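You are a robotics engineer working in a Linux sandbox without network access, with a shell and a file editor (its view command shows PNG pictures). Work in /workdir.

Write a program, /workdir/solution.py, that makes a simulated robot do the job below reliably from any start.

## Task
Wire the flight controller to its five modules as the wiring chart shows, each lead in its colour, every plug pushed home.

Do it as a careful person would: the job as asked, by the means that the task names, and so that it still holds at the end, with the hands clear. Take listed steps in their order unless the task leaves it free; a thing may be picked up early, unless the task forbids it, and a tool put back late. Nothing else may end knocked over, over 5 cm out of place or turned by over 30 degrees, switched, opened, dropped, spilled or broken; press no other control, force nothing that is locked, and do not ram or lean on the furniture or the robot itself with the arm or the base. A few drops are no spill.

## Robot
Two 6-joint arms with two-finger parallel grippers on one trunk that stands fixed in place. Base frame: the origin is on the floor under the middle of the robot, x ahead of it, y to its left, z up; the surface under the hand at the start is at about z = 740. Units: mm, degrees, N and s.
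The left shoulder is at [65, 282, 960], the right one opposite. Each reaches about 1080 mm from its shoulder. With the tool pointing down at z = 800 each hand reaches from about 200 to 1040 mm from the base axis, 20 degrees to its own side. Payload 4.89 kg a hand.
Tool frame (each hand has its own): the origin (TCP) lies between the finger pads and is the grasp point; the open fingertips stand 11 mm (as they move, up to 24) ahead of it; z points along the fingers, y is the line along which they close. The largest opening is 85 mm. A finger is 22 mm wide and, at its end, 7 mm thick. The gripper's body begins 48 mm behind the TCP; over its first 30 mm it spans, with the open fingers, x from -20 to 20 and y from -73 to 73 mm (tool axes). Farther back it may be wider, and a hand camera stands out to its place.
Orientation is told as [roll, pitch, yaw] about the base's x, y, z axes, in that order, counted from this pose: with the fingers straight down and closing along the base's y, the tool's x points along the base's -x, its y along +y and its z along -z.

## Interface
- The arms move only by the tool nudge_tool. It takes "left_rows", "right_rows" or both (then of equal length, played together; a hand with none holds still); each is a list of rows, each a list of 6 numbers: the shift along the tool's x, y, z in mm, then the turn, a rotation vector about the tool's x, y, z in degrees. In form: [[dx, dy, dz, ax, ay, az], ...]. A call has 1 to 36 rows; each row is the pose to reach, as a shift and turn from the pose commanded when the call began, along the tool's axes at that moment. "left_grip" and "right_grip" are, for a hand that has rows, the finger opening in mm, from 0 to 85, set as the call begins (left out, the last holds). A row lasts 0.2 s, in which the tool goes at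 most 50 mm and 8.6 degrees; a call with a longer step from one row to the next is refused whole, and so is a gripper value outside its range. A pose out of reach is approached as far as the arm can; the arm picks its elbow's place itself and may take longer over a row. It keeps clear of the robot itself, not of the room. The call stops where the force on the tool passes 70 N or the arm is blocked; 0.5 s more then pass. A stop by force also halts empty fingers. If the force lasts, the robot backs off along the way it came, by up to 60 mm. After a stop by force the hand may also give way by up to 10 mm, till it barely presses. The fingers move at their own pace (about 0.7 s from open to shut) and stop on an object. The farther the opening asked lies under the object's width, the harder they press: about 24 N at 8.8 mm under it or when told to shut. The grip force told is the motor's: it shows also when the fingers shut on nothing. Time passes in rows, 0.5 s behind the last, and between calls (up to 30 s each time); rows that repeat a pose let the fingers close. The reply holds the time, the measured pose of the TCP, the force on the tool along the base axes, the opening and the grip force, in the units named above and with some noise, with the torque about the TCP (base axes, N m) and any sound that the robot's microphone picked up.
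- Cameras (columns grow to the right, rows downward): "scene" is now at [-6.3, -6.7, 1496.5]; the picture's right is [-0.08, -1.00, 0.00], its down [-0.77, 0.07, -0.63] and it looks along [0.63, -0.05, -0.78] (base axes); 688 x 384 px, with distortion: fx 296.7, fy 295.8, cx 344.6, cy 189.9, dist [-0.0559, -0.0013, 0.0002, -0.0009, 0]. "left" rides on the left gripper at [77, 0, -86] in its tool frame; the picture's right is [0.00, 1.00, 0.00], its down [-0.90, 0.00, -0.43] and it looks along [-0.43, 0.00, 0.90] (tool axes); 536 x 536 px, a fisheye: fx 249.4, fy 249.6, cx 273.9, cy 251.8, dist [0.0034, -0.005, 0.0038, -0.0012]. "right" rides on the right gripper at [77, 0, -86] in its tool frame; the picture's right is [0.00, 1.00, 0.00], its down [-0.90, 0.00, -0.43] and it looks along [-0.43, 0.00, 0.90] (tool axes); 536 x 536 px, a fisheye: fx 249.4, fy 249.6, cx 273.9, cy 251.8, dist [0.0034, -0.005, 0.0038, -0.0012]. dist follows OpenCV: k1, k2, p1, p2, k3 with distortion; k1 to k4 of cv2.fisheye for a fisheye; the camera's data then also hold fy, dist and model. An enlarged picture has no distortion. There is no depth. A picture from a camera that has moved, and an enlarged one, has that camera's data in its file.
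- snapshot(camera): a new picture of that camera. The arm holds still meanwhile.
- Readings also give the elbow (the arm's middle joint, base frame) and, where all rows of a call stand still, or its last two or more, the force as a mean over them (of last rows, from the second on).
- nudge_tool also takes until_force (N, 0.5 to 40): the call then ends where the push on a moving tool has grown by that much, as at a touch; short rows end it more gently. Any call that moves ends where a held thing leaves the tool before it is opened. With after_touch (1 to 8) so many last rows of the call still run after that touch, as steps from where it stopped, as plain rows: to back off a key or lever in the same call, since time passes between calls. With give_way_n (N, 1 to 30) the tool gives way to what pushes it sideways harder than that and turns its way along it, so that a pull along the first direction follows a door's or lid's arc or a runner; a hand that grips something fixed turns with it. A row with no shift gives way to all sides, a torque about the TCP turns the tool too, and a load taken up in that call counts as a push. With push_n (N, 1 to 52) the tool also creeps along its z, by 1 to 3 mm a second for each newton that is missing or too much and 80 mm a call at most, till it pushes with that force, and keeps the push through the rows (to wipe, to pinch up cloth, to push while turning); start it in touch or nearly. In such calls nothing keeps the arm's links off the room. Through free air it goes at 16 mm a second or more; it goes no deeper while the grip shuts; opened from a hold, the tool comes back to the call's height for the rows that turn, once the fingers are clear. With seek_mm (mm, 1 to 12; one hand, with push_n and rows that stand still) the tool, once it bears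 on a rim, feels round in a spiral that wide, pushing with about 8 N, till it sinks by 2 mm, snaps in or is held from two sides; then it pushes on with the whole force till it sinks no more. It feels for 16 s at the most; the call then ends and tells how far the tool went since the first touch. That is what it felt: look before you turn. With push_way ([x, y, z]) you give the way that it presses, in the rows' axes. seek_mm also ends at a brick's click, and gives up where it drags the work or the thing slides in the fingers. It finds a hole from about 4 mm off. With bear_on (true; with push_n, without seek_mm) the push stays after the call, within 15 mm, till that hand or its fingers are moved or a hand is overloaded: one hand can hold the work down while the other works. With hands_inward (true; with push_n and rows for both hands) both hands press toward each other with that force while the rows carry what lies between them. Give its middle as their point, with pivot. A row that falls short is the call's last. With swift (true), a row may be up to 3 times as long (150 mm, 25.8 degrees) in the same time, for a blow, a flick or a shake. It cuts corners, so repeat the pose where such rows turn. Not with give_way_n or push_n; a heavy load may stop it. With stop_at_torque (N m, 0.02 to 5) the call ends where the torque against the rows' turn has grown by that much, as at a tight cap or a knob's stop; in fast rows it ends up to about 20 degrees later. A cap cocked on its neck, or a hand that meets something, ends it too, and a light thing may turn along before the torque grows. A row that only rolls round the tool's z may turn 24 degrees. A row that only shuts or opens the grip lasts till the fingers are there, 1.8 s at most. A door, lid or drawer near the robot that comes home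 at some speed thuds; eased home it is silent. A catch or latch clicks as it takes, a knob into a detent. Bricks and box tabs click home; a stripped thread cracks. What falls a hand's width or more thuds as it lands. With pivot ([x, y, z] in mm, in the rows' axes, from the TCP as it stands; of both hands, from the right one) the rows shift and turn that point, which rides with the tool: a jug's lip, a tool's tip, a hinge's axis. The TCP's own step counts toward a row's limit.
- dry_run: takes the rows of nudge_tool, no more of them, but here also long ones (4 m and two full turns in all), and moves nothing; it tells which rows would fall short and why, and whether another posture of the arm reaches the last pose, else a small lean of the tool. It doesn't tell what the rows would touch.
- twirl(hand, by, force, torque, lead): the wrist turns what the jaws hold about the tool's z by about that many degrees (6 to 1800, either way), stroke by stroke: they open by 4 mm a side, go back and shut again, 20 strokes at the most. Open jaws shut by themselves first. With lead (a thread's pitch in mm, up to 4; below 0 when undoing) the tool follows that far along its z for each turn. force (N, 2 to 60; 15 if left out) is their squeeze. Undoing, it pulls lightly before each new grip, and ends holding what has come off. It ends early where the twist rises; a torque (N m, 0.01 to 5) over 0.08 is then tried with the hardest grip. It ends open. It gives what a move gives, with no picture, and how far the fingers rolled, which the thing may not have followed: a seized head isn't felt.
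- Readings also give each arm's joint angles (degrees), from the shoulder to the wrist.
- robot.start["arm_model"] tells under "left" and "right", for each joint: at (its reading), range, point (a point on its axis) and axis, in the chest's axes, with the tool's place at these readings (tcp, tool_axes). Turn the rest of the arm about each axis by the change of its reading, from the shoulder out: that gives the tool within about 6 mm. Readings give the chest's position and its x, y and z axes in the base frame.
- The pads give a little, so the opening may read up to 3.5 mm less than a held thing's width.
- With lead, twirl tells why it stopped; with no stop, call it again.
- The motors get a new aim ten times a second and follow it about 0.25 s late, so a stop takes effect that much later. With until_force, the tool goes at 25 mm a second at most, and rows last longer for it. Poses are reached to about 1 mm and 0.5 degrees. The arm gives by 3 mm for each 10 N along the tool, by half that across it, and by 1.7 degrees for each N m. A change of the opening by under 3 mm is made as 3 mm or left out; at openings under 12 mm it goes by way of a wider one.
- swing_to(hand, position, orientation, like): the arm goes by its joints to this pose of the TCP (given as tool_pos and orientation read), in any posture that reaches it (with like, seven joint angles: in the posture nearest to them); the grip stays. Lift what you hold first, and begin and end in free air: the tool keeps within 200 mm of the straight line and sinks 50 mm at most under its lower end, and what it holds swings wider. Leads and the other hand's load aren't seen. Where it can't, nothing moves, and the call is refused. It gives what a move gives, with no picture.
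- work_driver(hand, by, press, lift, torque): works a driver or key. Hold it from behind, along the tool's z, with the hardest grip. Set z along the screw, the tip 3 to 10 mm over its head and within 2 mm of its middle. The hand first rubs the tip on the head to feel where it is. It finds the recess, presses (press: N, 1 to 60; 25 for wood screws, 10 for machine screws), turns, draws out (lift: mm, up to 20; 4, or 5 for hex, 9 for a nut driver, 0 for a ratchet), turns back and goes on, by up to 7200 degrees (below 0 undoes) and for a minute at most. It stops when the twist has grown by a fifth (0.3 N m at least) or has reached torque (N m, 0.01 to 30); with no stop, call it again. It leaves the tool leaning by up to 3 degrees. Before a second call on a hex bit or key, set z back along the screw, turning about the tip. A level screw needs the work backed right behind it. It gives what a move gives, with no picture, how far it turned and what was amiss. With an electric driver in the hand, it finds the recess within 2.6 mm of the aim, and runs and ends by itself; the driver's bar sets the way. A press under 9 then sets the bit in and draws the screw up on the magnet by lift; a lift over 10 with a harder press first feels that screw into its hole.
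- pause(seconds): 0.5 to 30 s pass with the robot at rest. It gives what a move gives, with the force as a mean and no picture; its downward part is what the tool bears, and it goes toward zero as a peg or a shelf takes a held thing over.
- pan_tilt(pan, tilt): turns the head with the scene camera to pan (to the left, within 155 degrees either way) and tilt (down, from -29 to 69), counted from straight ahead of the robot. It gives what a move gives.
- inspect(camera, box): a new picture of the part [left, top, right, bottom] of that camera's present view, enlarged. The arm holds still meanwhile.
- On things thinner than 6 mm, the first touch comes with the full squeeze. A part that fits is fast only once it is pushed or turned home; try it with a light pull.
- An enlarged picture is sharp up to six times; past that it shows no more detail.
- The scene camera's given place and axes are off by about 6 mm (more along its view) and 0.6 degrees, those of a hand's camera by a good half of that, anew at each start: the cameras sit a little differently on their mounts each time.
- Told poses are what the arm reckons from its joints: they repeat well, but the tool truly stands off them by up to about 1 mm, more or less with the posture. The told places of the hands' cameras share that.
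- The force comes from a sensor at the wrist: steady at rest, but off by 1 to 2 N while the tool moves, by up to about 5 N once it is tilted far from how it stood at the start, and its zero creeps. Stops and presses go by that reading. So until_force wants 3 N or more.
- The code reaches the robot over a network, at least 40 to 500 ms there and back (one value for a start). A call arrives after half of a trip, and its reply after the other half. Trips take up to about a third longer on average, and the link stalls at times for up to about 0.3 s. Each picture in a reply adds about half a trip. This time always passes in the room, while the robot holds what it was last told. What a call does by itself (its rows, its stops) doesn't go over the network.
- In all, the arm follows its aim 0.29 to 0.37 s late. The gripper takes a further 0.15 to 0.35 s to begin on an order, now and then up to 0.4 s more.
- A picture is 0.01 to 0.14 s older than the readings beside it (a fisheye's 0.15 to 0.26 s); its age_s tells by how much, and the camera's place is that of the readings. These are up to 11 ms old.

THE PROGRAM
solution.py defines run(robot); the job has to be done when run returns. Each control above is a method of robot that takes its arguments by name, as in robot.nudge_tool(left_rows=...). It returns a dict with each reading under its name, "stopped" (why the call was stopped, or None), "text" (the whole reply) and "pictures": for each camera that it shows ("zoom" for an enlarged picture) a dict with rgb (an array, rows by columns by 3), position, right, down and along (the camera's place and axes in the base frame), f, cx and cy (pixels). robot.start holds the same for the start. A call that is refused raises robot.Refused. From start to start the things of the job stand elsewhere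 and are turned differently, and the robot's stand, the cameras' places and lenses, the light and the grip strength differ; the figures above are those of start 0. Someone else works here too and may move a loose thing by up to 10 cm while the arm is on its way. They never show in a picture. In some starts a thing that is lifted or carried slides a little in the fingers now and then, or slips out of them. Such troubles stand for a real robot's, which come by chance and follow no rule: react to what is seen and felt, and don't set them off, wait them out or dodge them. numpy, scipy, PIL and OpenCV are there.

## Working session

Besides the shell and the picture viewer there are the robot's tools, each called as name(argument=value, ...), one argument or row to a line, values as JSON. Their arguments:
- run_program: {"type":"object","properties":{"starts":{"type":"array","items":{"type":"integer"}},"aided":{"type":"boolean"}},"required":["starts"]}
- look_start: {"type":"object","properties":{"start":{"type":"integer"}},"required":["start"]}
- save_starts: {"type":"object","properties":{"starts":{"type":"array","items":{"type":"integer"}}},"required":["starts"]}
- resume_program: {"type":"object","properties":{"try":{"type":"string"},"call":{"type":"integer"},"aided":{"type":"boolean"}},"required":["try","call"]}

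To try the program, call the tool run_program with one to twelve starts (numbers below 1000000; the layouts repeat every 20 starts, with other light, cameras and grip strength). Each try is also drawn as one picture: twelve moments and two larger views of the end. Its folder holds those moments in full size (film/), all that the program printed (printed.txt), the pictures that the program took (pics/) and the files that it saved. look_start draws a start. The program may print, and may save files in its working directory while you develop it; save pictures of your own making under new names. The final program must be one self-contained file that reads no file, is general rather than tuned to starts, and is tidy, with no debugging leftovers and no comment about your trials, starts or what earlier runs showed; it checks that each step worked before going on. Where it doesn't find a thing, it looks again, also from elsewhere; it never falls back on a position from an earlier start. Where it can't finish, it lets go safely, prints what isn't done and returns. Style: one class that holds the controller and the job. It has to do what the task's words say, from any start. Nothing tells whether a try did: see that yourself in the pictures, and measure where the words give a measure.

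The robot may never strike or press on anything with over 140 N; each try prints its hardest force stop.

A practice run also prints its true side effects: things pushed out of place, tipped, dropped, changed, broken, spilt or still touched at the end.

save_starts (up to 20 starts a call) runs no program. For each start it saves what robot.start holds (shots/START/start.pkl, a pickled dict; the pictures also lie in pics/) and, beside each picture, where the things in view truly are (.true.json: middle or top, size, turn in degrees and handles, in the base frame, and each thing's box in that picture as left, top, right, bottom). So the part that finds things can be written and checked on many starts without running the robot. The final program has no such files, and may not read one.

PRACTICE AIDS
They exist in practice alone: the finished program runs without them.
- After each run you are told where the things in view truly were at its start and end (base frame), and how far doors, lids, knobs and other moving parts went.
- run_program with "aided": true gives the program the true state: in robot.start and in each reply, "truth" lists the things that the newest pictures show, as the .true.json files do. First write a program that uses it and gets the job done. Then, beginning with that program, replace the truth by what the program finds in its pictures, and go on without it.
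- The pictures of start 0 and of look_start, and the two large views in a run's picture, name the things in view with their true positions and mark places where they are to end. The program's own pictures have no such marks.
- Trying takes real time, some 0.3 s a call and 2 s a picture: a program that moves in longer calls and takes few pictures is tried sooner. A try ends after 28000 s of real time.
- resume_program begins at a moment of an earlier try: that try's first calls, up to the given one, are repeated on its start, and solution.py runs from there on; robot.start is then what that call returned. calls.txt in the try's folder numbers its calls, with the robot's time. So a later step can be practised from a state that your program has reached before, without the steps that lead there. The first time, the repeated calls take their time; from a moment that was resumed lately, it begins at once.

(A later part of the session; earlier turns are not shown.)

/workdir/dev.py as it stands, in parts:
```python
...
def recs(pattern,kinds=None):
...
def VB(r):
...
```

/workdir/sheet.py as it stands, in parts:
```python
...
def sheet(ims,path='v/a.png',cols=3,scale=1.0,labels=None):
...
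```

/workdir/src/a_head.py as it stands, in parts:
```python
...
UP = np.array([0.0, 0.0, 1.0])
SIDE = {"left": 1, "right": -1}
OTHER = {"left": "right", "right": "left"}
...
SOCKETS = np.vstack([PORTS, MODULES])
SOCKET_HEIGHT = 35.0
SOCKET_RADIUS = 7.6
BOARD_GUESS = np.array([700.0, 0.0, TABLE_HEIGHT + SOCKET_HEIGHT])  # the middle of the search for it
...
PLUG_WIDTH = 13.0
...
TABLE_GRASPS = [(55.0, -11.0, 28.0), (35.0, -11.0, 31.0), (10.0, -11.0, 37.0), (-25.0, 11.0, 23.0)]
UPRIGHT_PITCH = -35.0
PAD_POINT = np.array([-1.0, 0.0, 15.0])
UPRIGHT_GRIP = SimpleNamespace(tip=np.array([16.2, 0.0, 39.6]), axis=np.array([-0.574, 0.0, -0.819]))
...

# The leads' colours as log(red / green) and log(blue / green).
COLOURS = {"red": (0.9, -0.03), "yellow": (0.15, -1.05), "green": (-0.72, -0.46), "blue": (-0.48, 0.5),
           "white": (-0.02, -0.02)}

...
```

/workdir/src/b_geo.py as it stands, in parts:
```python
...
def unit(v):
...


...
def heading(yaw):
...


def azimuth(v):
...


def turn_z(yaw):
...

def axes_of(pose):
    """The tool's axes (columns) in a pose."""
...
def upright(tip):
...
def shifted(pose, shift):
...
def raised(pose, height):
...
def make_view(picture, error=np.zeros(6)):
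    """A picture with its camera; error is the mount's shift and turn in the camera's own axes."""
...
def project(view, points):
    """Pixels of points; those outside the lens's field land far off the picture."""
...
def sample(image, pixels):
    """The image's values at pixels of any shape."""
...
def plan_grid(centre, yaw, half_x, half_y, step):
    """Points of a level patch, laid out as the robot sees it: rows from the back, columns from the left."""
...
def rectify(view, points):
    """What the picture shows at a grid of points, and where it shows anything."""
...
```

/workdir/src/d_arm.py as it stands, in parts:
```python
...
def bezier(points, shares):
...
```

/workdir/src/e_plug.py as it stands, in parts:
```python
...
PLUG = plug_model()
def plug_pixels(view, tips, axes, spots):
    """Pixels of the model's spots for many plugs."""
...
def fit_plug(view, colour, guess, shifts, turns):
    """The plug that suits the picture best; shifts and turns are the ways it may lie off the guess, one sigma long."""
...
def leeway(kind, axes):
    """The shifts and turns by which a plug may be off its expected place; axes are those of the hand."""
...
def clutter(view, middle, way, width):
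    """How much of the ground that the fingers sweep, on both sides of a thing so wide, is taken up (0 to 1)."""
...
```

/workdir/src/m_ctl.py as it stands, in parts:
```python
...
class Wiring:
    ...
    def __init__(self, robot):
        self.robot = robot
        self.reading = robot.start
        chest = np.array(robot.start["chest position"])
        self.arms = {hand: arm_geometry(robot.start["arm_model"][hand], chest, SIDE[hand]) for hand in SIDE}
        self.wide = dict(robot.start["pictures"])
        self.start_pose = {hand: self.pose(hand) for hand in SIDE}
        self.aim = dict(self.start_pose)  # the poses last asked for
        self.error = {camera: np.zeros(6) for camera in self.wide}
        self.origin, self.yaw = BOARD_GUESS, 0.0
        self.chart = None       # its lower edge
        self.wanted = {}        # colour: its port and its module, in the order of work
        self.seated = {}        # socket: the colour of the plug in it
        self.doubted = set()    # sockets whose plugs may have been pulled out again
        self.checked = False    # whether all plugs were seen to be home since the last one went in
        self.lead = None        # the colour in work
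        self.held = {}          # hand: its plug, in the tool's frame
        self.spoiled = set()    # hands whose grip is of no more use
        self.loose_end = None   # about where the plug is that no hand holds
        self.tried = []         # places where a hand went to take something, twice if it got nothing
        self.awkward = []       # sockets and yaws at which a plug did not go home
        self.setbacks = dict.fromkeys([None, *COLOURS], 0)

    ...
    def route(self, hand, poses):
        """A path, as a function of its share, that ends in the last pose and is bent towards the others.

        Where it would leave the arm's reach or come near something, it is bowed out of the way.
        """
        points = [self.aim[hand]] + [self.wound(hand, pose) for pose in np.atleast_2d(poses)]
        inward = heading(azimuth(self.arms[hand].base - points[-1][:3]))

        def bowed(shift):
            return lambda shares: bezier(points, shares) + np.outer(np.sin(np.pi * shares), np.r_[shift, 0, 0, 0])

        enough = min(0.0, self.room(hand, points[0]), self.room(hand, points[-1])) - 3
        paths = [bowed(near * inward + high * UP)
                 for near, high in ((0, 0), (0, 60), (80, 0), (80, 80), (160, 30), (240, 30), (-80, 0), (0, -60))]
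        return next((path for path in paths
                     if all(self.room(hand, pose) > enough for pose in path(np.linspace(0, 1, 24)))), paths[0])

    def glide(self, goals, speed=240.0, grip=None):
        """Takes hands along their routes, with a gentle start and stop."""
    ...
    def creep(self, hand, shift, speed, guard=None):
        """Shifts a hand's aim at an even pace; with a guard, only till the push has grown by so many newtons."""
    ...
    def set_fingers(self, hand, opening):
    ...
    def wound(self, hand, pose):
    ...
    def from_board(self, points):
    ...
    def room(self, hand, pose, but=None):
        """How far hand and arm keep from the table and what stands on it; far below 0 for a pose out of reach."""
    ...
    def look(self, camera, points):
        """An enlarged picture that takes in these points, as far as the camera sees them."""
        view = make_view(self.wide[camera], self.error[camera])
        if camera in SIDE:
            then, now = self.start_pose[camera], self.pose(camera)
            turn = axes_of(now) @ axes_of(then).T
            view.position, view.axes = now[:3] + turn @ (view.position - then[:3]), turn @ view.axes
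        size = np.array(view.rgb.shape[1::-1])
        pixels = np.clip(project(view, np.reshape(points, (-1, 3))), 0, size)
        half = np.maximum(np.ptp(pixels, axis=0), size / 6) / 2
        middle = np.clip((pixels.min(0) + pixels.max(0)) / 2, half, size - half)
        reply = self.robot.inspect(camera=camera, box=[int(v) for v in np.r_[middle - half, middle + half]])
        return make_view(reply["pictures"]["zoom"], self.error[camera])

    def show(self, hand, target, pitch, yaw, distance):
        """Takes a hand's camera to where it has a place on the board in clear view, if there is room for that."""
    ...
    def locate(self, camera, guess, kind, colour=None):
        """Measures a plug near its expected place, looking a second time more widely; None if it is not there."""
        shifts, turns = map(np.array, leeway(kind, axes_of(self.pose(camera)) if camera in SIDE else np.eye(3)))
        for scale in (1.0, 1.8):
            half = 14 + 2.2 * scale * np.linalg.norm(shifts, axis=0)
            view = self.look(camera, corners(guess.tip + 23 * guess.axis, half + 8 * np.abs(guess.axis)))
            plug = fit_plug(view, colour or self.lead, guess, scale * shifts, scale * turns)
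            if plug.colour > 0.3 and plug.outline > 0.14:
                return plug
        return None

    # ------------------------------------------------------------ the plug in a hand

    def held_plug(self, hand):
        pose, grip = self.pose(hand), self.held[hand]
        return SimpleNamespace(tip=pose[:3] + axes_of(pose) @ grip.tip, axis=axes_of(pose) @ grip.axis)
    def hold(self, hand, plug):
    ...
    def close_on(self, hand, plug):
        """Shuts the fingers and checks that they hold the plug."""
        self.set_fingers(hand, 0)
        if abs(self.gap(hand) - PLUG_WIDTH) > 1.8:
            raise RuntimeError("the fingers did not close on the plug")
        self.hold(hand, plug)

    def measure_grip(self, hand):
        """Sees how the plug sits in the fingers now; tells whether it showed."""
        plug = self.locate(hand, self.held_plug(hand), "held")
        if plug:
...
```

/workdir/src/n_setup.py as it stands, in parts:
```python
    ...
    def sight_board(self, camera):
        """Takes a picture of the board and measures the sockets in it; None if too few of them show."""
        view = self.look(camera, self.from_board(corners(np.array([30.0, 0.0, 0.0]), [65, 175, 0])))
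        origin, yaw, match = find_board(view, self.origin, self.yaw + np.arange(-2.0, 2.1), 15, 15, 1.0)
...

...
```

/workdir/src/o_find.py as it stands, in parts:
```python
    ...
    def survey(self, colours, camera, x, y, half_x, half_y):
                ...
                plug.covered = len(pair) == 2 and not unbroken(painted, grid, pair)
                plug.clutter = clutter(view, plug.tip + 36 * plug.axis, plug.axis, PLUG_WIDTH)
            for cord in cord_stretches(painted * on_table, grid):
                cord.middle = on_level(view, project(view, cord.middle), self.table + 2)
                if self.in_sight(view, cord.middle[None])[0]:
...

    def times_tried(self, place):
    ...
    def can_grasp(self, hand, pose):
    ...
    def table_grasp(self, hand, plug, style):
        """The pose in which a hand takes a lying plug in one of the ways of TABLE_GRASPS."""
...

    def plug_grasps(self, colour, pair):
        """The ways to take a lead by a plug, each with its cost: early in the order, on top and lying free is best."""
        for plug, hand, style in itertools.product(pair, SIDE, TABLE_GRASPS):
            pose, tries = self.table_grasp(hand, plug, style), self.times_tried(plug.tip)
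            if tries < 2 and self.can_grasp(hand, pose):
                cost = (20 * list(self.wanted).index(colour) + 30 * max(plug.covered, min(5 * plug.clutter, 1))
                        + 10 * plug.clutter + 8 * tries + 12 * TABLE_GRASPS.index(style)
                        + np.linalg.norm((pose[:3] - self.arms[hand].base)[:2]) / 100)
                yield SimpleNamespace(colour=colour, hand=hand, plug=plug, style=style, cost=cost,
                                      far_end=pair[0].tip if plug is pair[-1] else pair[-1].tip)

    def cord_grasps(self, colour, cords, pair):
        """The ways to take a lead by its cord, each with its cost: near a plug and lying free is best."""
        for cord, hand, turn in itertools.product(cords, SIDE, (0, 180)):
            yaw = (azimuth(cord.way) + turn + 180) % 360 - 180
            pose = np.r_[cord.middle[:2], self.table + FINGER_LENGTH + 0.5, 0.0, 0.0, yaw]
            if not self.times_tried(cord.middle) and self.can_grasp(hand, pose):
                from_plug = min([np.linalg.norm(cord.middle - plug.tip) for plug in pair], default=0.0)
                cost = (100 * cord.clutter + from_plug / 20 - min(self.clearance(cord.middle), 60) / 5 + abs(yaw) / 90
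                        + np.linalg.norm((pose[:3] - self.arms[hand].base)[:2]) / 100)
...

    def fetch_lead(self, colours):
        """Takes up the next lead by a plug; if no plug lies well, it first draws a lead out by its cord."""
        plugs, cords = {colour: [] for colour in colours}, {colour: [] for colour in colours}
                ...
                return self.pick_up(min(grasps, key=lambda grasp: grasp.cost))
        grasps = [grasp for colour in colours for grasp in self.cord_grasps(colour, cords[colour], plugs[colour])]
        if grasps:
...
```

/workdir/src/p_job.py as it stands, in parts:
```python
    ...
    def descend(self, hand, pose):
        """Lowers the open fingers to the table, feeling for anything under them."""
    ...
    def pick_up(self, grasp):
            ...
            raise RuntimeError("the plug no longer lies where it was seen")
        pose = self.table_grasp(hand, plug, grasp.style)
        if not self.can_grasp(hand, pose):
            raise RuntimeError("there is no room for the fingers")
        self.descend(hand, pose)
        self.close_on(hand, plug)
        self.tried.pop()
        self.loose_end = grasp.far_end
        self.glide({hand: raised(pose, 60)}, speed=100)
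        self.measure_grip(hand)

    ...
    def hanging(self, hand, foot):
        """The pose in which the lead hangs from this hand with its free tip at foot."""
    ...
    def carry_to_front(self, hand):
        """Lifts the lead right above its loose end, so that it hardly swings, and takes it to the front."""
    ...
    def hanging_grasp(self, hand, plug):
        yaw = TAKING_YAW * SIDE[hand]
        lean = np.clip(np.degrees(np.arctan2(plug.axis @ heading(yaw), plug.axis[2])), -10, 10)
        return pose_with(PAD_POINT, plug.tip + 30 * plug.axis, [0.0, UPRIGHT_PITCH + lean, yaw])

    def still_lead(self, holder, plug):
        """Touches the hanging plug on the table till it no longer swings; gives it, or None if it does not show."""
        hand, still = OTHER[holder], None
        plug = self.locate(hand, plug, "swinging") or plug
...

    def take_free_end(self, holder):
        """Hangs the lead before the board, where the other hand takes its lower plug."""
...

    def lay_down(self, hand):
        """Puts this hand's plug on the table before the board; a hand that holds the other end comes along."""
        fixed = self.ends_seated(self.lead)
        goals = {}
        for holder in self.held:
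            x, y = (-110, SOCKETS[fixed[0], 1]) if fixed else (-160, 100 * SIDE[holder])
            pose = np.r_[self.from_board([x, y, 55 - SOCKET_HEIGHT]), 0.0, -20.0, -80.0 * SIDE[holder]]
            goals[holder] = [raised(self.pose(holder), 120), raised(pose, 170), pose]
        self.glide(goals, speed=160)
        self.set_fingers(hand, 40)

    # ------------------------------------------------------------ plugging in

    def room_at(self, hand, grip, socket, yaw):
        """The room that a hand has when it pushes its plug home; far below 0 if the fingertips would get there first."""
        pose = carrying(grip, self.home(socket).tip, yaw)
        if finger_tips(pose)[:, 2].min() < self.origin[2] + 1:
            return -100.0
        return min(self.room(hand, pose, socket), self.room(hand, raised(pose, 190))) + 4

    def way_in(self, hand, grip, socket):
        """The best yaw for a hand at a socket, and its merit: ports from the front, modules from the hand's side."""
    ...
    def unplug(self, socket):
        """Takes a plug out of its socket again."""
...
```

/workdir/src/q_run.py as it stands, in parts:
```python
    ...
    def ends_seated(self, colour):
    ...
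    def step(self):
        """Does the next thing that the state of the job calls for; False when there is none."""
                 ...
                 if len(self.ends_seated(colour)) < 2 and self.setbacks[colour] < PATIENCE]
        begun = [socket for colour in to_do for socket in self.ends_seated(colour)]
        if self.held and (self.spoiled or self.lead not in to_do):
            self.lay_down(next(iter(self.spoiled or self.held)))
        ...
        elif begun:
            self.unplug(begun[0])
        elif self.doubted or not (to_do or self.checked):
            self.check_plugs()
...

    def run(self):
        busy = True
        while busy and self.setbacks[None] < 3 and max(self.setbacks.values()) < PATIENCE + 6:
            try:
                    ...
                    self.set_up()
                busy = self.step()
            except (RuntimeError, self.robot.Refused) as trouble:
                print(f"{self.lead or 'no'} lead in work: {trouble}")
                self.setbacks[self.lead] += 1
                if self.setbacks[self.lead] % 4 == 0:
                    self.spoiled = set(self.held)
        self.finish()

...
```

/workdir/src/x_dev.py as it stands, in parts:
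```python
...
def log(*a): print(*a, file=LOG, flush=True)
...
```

View /workdir/v/a.png

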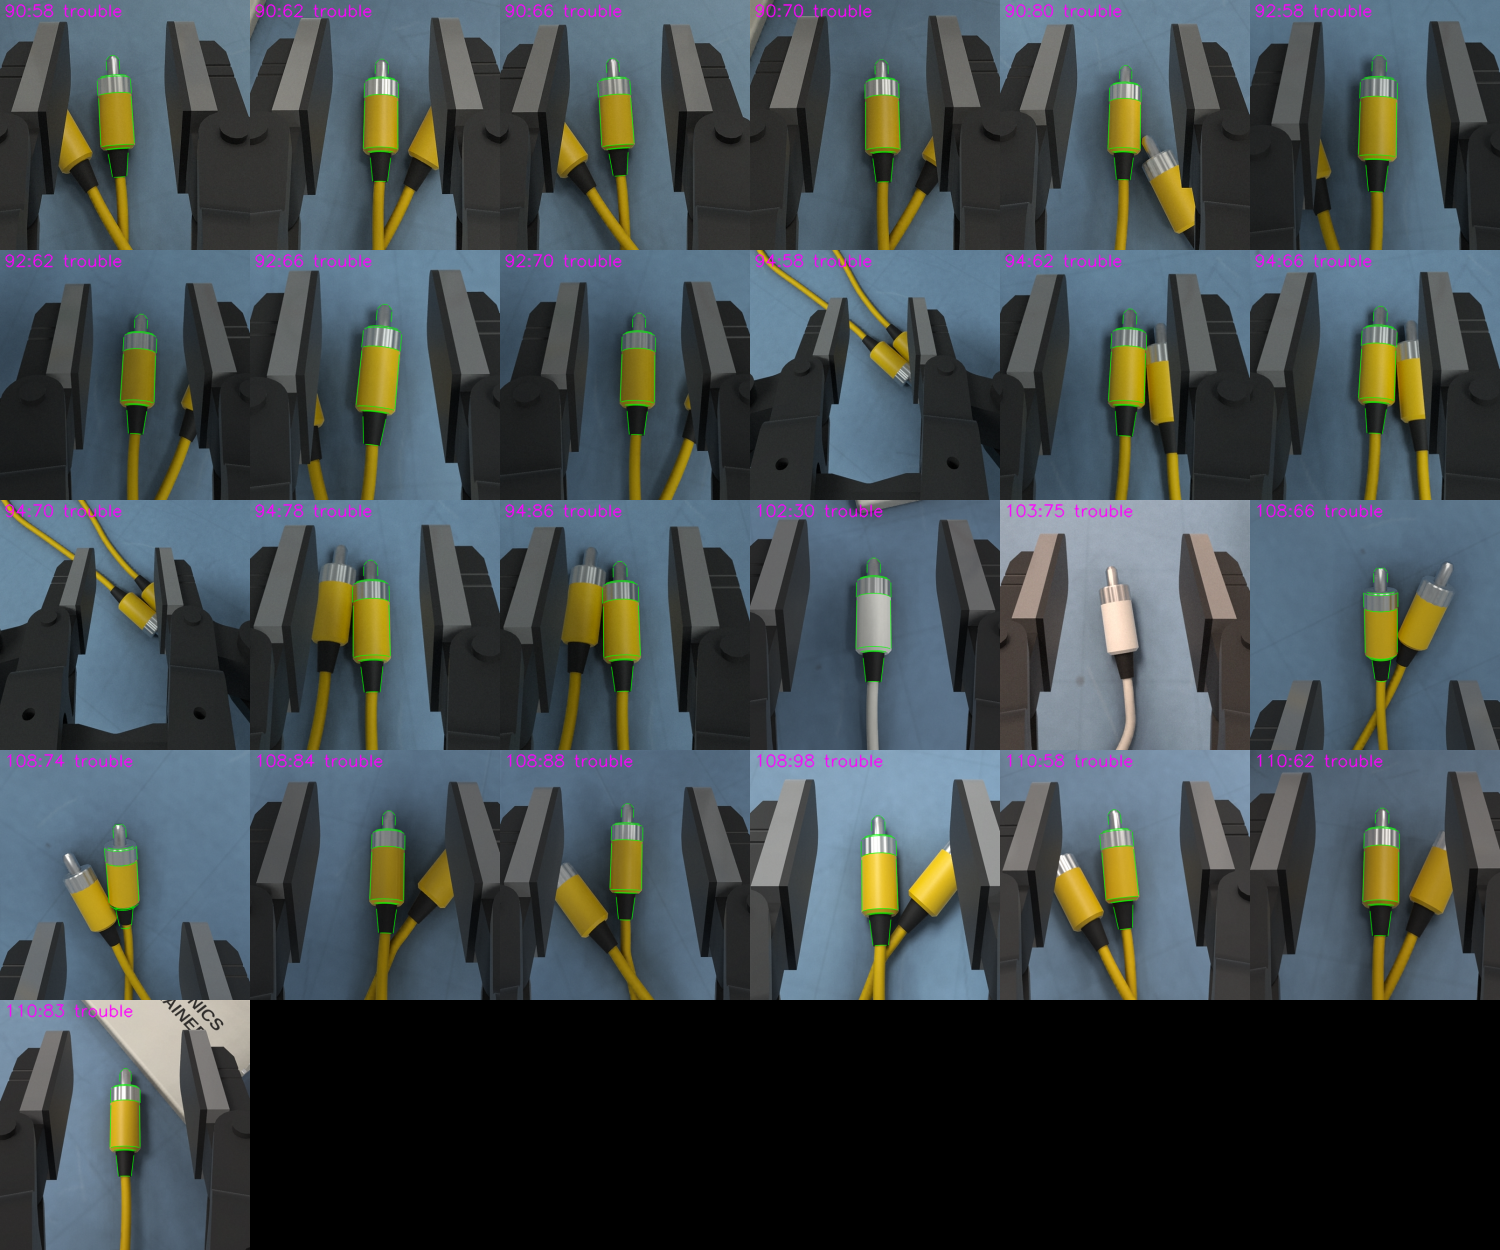

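```bash
cd /workdir && cat > t28.py <<'E'
exec(open('dev.py').read())
ims=[];L=[]
for run in ('018_start103','018_start108','018_start110','018_start112','018_start114','017_start92'):
    r=recs(run,['survey'])[0]; v=VB(r)
    g=plan_grid(r['origin']+turn_z(r['yaw'])@np.array([140,290,-33.]),r['yaw'],140,150,0.6)
    ims.append(rectify(v,g)[0].astype(np.uint8)); L.append(run[-3:]+' '+' '.join(c[0]+'c'*int(P[0].covered) for c,P in r['plugs'].items() if P))
sheet(ims,cols=3,labels=L)
E
python3 t28.py
```

```text
(no output)
```

View /workdir/v/a.png

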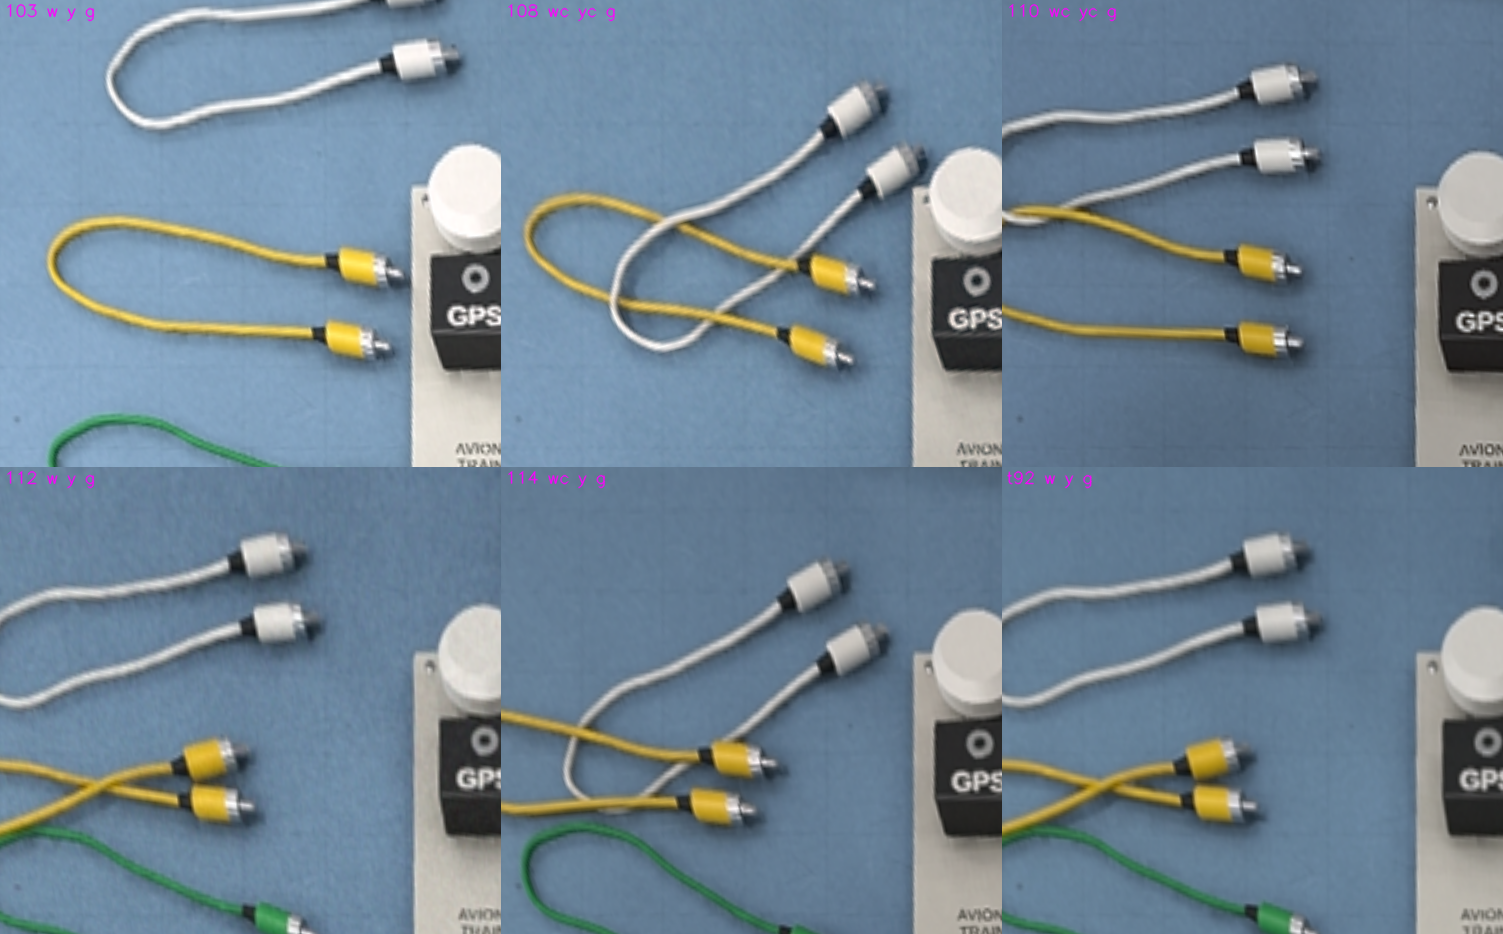

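```bash
cd /workdir && grep -E "draw_out" runs/018_start108/log.txt runs/018_start110/log.txt | grep -E "descend<draw_out l 6|descend<draw_out r 6|draw_out<fetch_lead . 3 " | cut -c1-150; cat > t29.py <<'E'
exec(open('dev.py').read())
ims=[];L=[]
for run in ('018_start108','018_start110'):
    last=None
    for r in recs(run,['survey']):
        if r['plugs'].get('yellow') and len(r['plugs'])==1:
            p=r['plugs']['yellow'][0]; c=p.tip+110*p.axis
            if last is not None and np.linalg.norm(c-last)<8: continue
            last=c; v=VB(r); g=plan_grid(np.r_[c[:2],742],0,150,150,1.0)
            ims.append(rectify(v,g)[0].astype(np.uint8)); L.append(r['id'][4:]+' t%d (%d,%d)'%(r['t'],*c[:2]))
sheet(ims,cols=5,labels=L)
E
python3 t29.py
```

```text
runs/018_start108/log.txt: 709.0 descend<draw_out l 6 [899.  326.5 764. ] [  0.1   0.1 -39.4] F [ 0.3 -0.4  1. ] gap 19.8 
runs/018_start108/log.txt: 710.9 draw_out<fetch_lead l 3 [899.  326.5 764.1] [  0.1   0.1 -39.4] F [ 0.5 -0.5  0.6] gap 3.2 
runs/018_start108/log.txt: 735.1 draw_out<fetch_lead l 3 [485.6 250.8 775. ] [-0.1 -0.1 90.3] F [ 0.6 -1.   0.5] gap 30.4 
runs/018_start108/log.txt: 816.1 descend<draw_out l 6 [490.7 250.1 764.6] [  0.    0.1 -90. ] F [ 0.3 -0.7  0.7] gap 20.5 
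runs/018_start108/log.txt: 817.9 draw_out<fetch_lead l 3 [490.8 250.3 764. ] [  0.    0.1 -90. ] F [ 0.5 -1.1  1.7] gap 3.5 
runs/018_start108/log.txt: 845.9 draw_out<fetch_lead l 3 [485.6 250.1 774.8] [-0.1 -0.2 90. ] F [ 0.1 -0.8  0.6] gap 30.4 
runs/018_start110/log.txt: 701.0 descend<draw_out l 6 [764.2 279.3 764.7] [ 0.1 -0.3 10.7] F [0.3 0.7 1.7] gap 19.6 
runs/018_start110/log.txt: 702.9 draw_out<fetch_lead l 3 [764.2 279.3 764.7] [ 0.1 -0.3 10.7] F [-0.1  0.2  1.1] gap 2.4 
runs/018_start110/log.txt: 724.0 draw_out<fetch_lead l 3 [436.4 149.9 775.4] [-0.4  0.  90.1] F [ 0.4 -0.7  0.8] gap 29.6 
```

View /workdir/v/a.png

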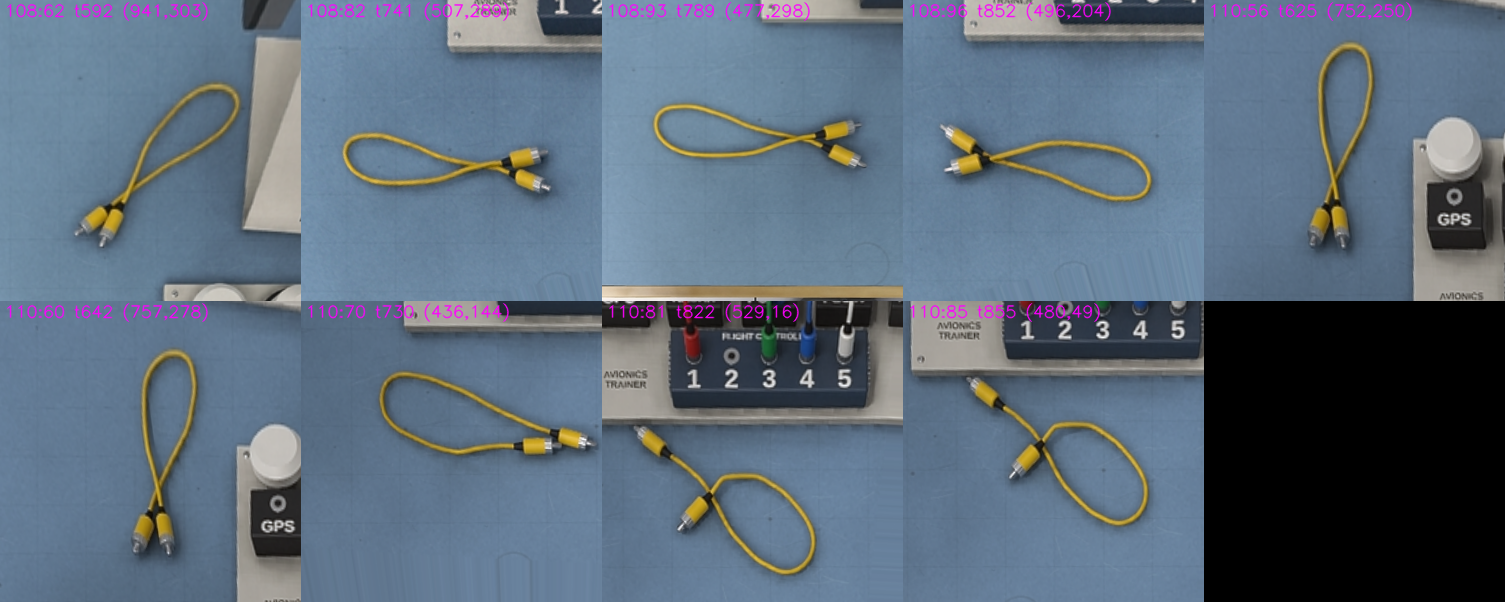

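```bash
cd /workdir && cat > t30.py <<'E'
exec(open('dev.py').read())
ims=[];L=[]
for run,idx in (('018_start110',(98,99,100,101)),('016_start71',(44,)),('018_start103',(31,64,80)),('018_start100',(7,)),('018_start108',(49,))):
  R=recs(run)
  for i in idx:
    r=R[i]; v=VB(r); s,t=map(np.array,leeway(r['kind'],axes_of(r['pose'])))
    k=1.0 if r['fit'] else 1.8
    p=fit_plug(v,r['colour'],r['guess'],k*s,k*t); im=v.rgb.copy()
    g=project(v,[r['guess'].tip,r['guess'].tip+46*r['guess'].axis]).astype(np.int32); cv2.polylines(im,[g],False,(255,0,0),1)
    for l in plug_pixels(v,p.tip[None],p.axis[None],PLUG.lines)[0]: cv2.polylines(im,[(l*16).astype(np.int32)],False,(0,255,0),1,cv2.LINE_AA,4)
    A=axes_of(r['pose']); print(r['id'],r['kind'],'%.2f %.2f'%(p.colour,p.outline),(p.tip-r['pose'][:3])@A,p.axis@A,(r['guess'].tip-r['pose'][:3])@A,r['guess'].axis@A)
    ims.append(cv2.resize(im,(300,300),interpolation=cv2.INTER_AREA)); L.append(r['id'][4:]+r['kind'])
sheet(ims,cols=5,labels=L)
E
python3 t30.py
```

```text
018_110:98 hanging 1.00 0.23 [  9.45 -11.28 195.77] [-0.25  0.13 -0.96] [  9.48 -11.31 196.49] [-0.26  0.13 -0.96]
018_110:99 hanging 1.00 0.27 [10.18 -4.04 88.78] [-0.41  0.13 -0.9 ] [10.12 -3.96 87.14] [-0.41  0.13 -0.9 ]
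018_110:100 held 0.98 0.13 [10.2  -2.44 40.71] [-0.34  0.09 -0.94] [10.47 -4.37 41.49] [-0.41  0.13 -0.9 ]
018_110:101 held 1.00 0.19 [ 9.44 -0.97 43.57] [-0.39  0.03 -0.92] [10.47 -4.37 41.49] [-0.41  0.13 -0.9 ]
016_71:44 held 1.00 0.22 [16.63  0.15 41.82] [-0.61 -0.   -0.79] [15.93 -5.14 39.38] [-0.57  0.14 -0.81]
018_103:31 held 0.95 0.19 [ 9.68  2.07 42.72] [-0.58 -0.04 -0.81] [10.73 -0.3  42.97] [-0.6   0.01 -0.8 ]
018_103:64 held 0.39 0.11 [ 0.23  1.35 48.93] [-0.25 -0.03 -0.97] [16.8   0.39 39.98] [-0.58 -0.01 -0.81]
018_103:80 held 0.49 0.10 [ 2.56  0.3  46.63] [-0.36 -0.02 -0.93] [10.49  0.32 43.94] [-0.58  0.   -0.81]
018_100:7 hanging 0.00 0.02 [ 26.12 -44.55 178.82] [-0.61  0.13 -0.78] [ 25.12 -46.78 179.79] [-0.61  0.1  -0.79]
018_108:49 hanging 0.00 0.01 [ 35.2    7.65 176.81] [-0.64  0.   -0.76] [ 34.62   5.49 176.93] [-0.65  0.01 -0.76]
```

View /workdir/v/a.png

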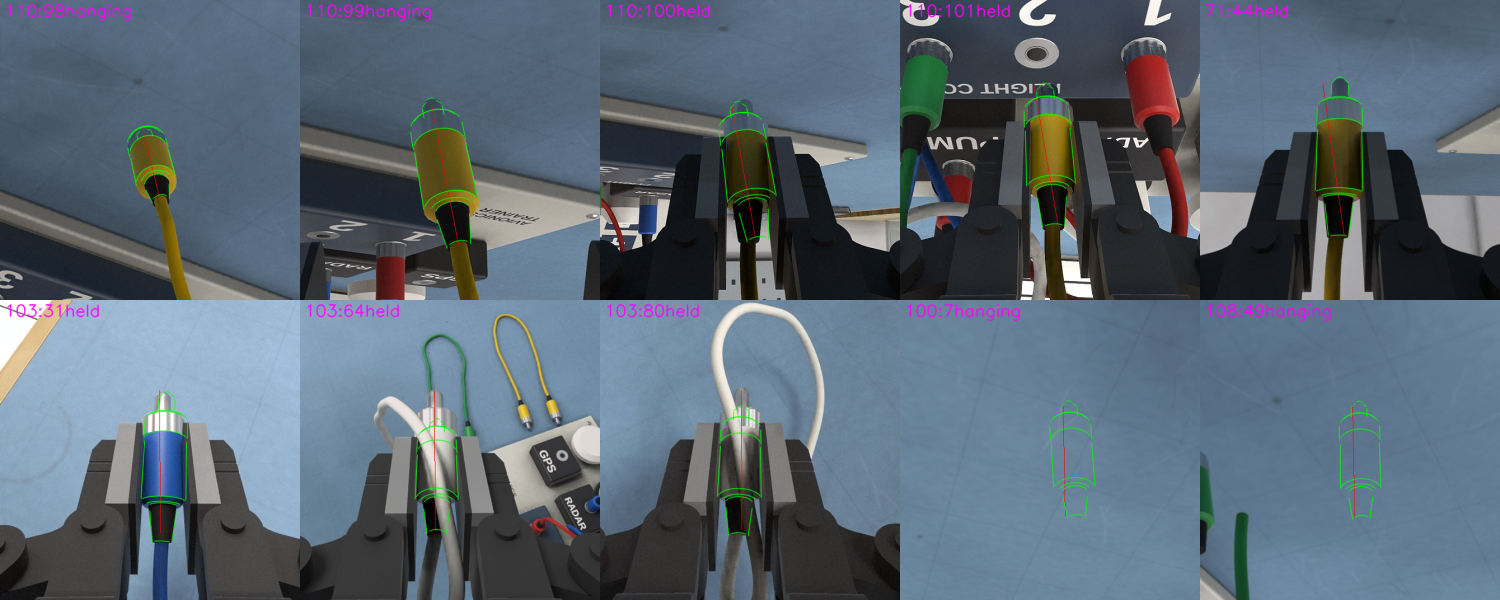

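```bash
cd /workdir && cat > t31.py <<'E'
exec(open('dev.py').read())
R=recs('018_*'); ok=[];bad=[]
for i,r in enumerate(R):
    if r['kind']=='lying' and r['fit']:
        c=getattr(r['guess'],'clutter',None)
        if c is None: continue
        if R[i+1]['kind']=='trouble' and 'came down' in R[i+1]['what']: bad.append(round(c,2))
        else: ok.append(round(c,2))
print(sorted(ok)[-14:],len(ok)); print(sorted(bad))
for run in ('017_start90','017_start92','017_start94'):
    R=recs(run)
    for i,r in enumerate(R):
        if r['kind']=='lying' and r['fit'] and r['colour']=='yellow':
            p=r['guess']; S=[s for s in R[:i] if s['kind']=='survey' and any(np.allclose(q.tip,p.tip) for q in s['plugs'].get('yellow',[]))][-1]
            print(r['id'],'%.2f'%clutter(VB(S),p.tip+36*p.axis,p.axis,13),R[i+1].get('what','ok'))
E
python3 t31.py
```

```text
[0.0, 0.0, 0.0, 0.0, 0.01, 0.01, 0.01, 0.02, 0.02, 0.04, 0.1, 0.11, 0.34, 0.4] 71
[0.27, 0.27, 0.33, 0.38, 0.41, 0.44, 0.46]
017_90:58 0.40 the fingers came down on something
017_90:62 0.43 the fingers came down on something
017_90:66 0.32 the fingers came down on something
017_90:70 0.29 the fingers came down on something
017_90:80 0.21 the fingers came down on something
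017_90:84 0.01 ok
017_92:58 0.41 the fingers came down on something
017_92:62 0.43 the fingers came down on something
017_92:66 0.34 the fingers came down on something
017_92:70 0.36 the fingers came down on something
017_92:80 0.00 ok
017_94:62 0.48 the fingers came down on something
017_94:66 0.48 the fingers came down on something
017_94:78 0.40 the fingers came down on something
017_94:86 0.41 the fingers came down on something
017_94:97 0.00 ok
```

```bash
cd /workdir && python3 - <<'E'
import re
def sub(path, old, new):
    s = open(path).read()
    assert s.count(old) == 1, (path, old[:60], s.count(old))
    open(path, 'w').write(s.replace(old, new))

# colours relative to the sockets' rims
sub('src/a_head.py', '''# The leads' colours as log(red / green) and log(blue / green).
COLOURS = {"red": (0.9, -0.03), "yellow": (0.15, -1.05), "green": (-0.72, -0.46), "blue": (-0.48, 0.5),
           "white": (-0.02, -0.02)}''', '''# The leads' colours as log(red / green) and log(blue / green), in a picture that shows the sockets' rims grey.
COLOURS = {"red": (0.92, -0.03), "yellow": (0.17, -1.05), "green": (-0.7, -0.46), "blue": (-0.46, 0.5),
           "white": (-0.01, -0.005)}''')
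sub('src/a_head.py', '''UPRIGHT_PITCH = -35.0
''', '''SLIDING_GRASP = TABLE_GRASPS[2]  # steep enough to slide in from the pin's end and push a neighbour aside
RUN_UP = 42.0
UPRIGHT_PITCH = -35.0
''')
sub('src/m_ctl.py', '''        self.origin, self.yaw = BOARD_GUESS, 0.0
''', '''        self.balance = {camera: np.ones(3) for camera in self.wide}  # gains that undo a colour cast
        self.origin, self.yaw = BOARD_GUESS, 0.0
''')
sub('src/m_ctl.py', '''        reply = self.robot.inspect(camera=camera, box=[int(v) for v in np.r_[middle - half, middle + half]])
        return make_view(reply["pictures"]["zoom"], self.error[camera])
''', '''        box = [int(v) for v in np.r_[middle - half, middle + half]]
        picture = self.robot.inspect(camera=camera, box=box)["pictures"]["zoom"]
        rgb = np.minimum(picture["rgb"] * self.balance[camera], 255).round().astype(np.uint8)
        return make_view(dict(picture, rgb=rgb), self.error[camera])
''')
sub('src/m_ctl.py', '''            if plug.colour > 0.3 and plug.outline > 0.14:''',
    '''            if plug.colour > (0.3 if kind in ("held", "seated") else 0.65) and plug.outline > 0.14:''')
sub('src/m_ctl.py', '''        self.hold(hand, plug)

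    def measure_grip''', '''        self.hold(hand, plug)
        self.held[hand].tip[1] = self.held[hand].axis[1] = 0.0  # the pads have drawn it into their middle
        self.held[hand].axis = unit(self.held[hand].axis)

    def measure_grip''')
sub('src/m_ctl.py', '''        Where it would leave the arm's reach or come near something, it is bowed out of the way.
        """
        points = [self.aim[hand]] + [self.wound(hand, pose) for pose in np.atleast_2d(poses)]
        inward = heading(azimuth(self.arms[hand].base - points[-1][:3]))

        def bowed(shift):
            return lambda shares: bezier(points, shares) + np.outer(np.sin(np.pi * shares), np.r_[shift, 0, 0, 0])

        enough = min(0.0, self.room(hand, points[0]), self.room(hand, points[-1])) - 3
        paths = [bowed(near * inward + high * UP)
                 for near, high in ((0, 0), (0, 60), (80, 0), (80, 80), (160, 30), (240, 30), (-80, 0), (0, -60))]
        return next((path for path in paths
                     if all(self.room(hand, pose) > enough for pose in path(np.linspace(0, 1, 24)))), paths[0])
''', '''        Where it would leave the arm's reach or come near something, it is bowed out of the way, and the tool may
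        be set upright in its middle.
        """
        points = [self.aim[hand]] + [self.wound(hand, pose) for pose in np.atleast_2d(poses)]
        inward = heading(azimuth(self.arms[hand].base - points[-1][:3]))
        pitch = bezier(points, np.array([0.5]))[0, 4]

        def bowed(bow):
            return lambda shares: bezier(points, shares) + np.outer(np.sin(np.pi * shares), bow)

        def tightest(path):
            return min(self.room(hand, pose) for pose in path(np.linspace(0, 1, 24)))

        enough = min(0.0, self.room(hand, points[0]), self.room(hand, points[-1])) - 3
        paths = [bowed(np.r_[near * inward + high * UP, 0, tilt, 0]) for tilt in (0, -pitch / 2, -pitch)
                 for near, high in ((0, 0), (0, 60), (80, 0), (80, 80), (160, 30), (240, 30), (-80, 0), (0, -60))]
        return next((path for path in paths if tightest(path) > enough), None) or max(paths, key=tightest)
''')
sub('src/n_setup.py', '''            return None
        return SimpleNamespace(camera=camera, view=view, sockets=sockets,
                               pixels=project(view, [rims[i] for i in sockets]))''', '''            return None
        middles = np.array([rims[i] for i in sockets])
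        rings = middles[:, None] + [(SOCKET_RADIUS - 2) * heading(angle) for angle in range(0, 360, 15)]
        gains = self.balance[camera] / np.median(sample(view.rgb, project(view, rings)), axis=(0, 1))
        self.balance[camera] = gains / gains.min()
        return SimpleNamespace(camera=camera, view=view, sockets=sockets, pixels=project(view, middles))''')
sub('src/n_setup.py', '''"""Takes a picture of the board and measures the sockets in it; None if too few of them show."""''',
    '''"""Measures the sockets in a new picture, and the camera's colour cast on them; None if too few show."""''')

sub('src/p_job.py', '''        lean = np.clip(np.degrees(np.arctan2(plug.axis @ heading(yaw), plug.axis[2])), -10, 10)''',
    '''        lean = np.clip(np.degrees(np.arctan2(plug.axis @ heading(yaw), plug.axis[2])), -15, 15)''')
s = open('src/p_job.py').read()
a, b = s.index('        hand, still = OTHER[holder], None'), s.index('    def take_free_end')
s = s[:a] + '''        hand, lifted = OTHER[holder], upright(np.r_[plug.tip[:2], self.table + 32])
        lowest = self.pose(holder)[2] - 120
        height = (self.locate(hand, plug, "swinging") or plug).tip[2]
        for _ in range(6):
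            self.glide({holder: raised(self.pose(holder), max(self.table - 7 - height, lowest - self.pose(holder)[2]))},
                       speed=50)
            self.creep(holder, 14 * UP, 4)
            self.glide({holder: raised(self.pose(holder), 25)}, speed=30)
            first = self.locate(hand, lifted, "swinging")
            still = first and self.locate(hand, first, "hanging")
            if still and np.linalg.norm(still.tip - first.tip) < 3:
                break
            height = max((first or lifted).tip[2], lifted.tip[2]) + 1
        return still

''' + s[b:]
a, b = s.index('    def lay_down'), s.index('    # ------------------------------------------------------------ plugging in')
s = s[:a] + '''    def lay_down(self, hand):
        """Puts this hand's plug on the table before the board, with its cord drawn out behind it if that is loose."""
        def way_down(holder, x, y, pitch, yaw):
            pose = np.r_[self.from_board([x, y, 52 - SOCKET_HEIGHT]), 0.0, pitch, self.yaw + yaw * SIDE[holder]]
            return [raised(self.pose(holder), 120), raised(pose, 170), pose]

        side, fixed = SIDE[hand], self.ends_seated(self.lead)
        if len(self.held) == 2:
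            goals = {holder: way_down(holder, -160, 100 * SIDE[holder], -20.0, -80) for holder in self.held}
        elif fixed:
            goals = {hand: way_down(hand, -130, SOCKETS[fixed[0], 1] / 2 - 60 * side, 45.0, 90)}
        else:
            self.carry_to_front(hand)
            self.glide({hand: self.hanging(hand, self.from_board([-160, 220 * side, -SOCKET_HEIGHT]))}, speed=120)
            goals = {hand: way_down(hand, -160, -170 * side, 45.0, 90)[1:]}
        self.glide(goals, speed=160)
        self.set_fingers(hand, 40)

''' + s[b:]
open('src/p_job.py', 'w').write(s)
sub('src/p_job.py', '''        pose = self.table_grasp(hand, plug, grasp.style)
        if not self.can_grasp(hand, pose):
            raise RuntimeError("there is no room for the fingers")
        self.descend(hand, pose)
''', '''        pose = self.table_grasp(hand, plug, grasp.style)
        landing = shifted(pose, -grasp.run_up * heading(pose[5]))
        if not (self.can_grasp(hand, pose) and self.can_grasp(hand, landing)):
            raise RuntimeError("there is no room for the fingers")
        self.descend(hand, landing)
        if grasp.run_up and not self.creep(hand, (pose - landing)[:3], 20, guard=8):
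            raise RuntimeError("something is in the way of the fingers")
''')
s = open('src/o_find.py').read()
a, b = s.index('    def plug_grasps'), s.index('    def cord_grasps')
s = s[:a] + '''    def plug_grasps(self, colour, pair):
        """The ways to take a lead by a plug, each with its cost: early in the order, on top and lying free is best."""
        open_sockets = [socket for socket in self.wanted[colour] if socket not in self.seated]
        for plug, hand, style in itertools.product(pair, SIDE, TABLE_GRASPS):
            tries = self.times_tried(plug.tip)
            crowded = plug.clutter > 0.15 or tries > 1
            pose, run_up = self.table_grasp(hand, plug, style), RUN_UP * crowded
            if crowded and (tries > 3 or style != SLIDING_GRASP):
                continue
            if self.can_grasp(hand, pose) and self.can_grasp(hand, shifted(pose, -run_up * plug.axis)):
                cost = (20 * list(self.wanted).index(colour) + 30 * max(plug.covered, min(5 * plug.clutter, 1))
                        + 10 * plug.clutter + 40 * crowded * plug.clutter_ahead + 8 * tries
                        + 12 * TABLE_GRASPS.index(style) + np.linalg.norm((pose[:3] - self.arms[hand].base)[:2]) / 100)
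                if len(open_sockets) == 1:
                    cost -= self.way_in(hand, UPRIGHT_GRIP, open_sockets[0]).merit
                yield SimpleNamespace(colour=colour, hand=hand, plug=plug, style=style, run_up=run_up, cost=cost,
                                      far_end=pair[0].tip if plug is pair[-1] else pair[-1].tip)

''' + s[b:]
open('src/o_find.py', 'w').write(s)
sub('src/o_find.py', '''                plug.clutter = clutter(view, plug.tip + 36 * plug.axis, plug.axis, PLUG_WIDTH)
''', '''                plug.clutter = clutter(view, plug.tip + 36 * plug.axis, plug.axis, PLUG_WIDTH)
                plug.clutter_ahead = clutter(view, plug.tip - 14 * plug.axis, plug.axis, PLUG_WIDTH)
''')
sub('src/o_find.py', '''        """Takes up the next lead by a plug; if no plug lies well, it first draws a lead out by its cord."""''',
    '''        """Takes up the next lead by a plug that lies well; failing that, by its cord or by its seated plug."""''')
sub('src/o_find.py', '''        grasps = [grasp for colour in colours for grasp in self.cord_grasps''', '''        if self.ends_seated(colours[0]):
            return self.unplug(*self.ends_seated(colours[0]))
        grasps = [grasp for colour in colours for grasp in self.cord_grasps''')
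sub('src/q_run.py', '''        begun = [socket for colour in to_do for socket in self.ends_seated(colour)]
''', '''        begun = [colour for colour in to_do if self.ends_seated(colour)]
''')
sub('src/q_run.py', '''            self.unplug(begun[0])
''', '''            self.fetch_lead(begun[:1])
''')
sub('src/q_run.py', '''        busy = True
''', '''        busy, in_a_row = True, 0
''')
sub('src/q_run.py', '''                busy = self.step()
''', '''                busy, in_a_row = self.step(), 0
''')
sub('src/q_run.py', '''                if self.setbacks[self.lead] % 4 == 0:
''', '''                in_a_row += 1
                if in_a_row >= 3:
''')
E
./build.sh src/x_dev.py src/y_dev.py
```

```text
(no output)
```

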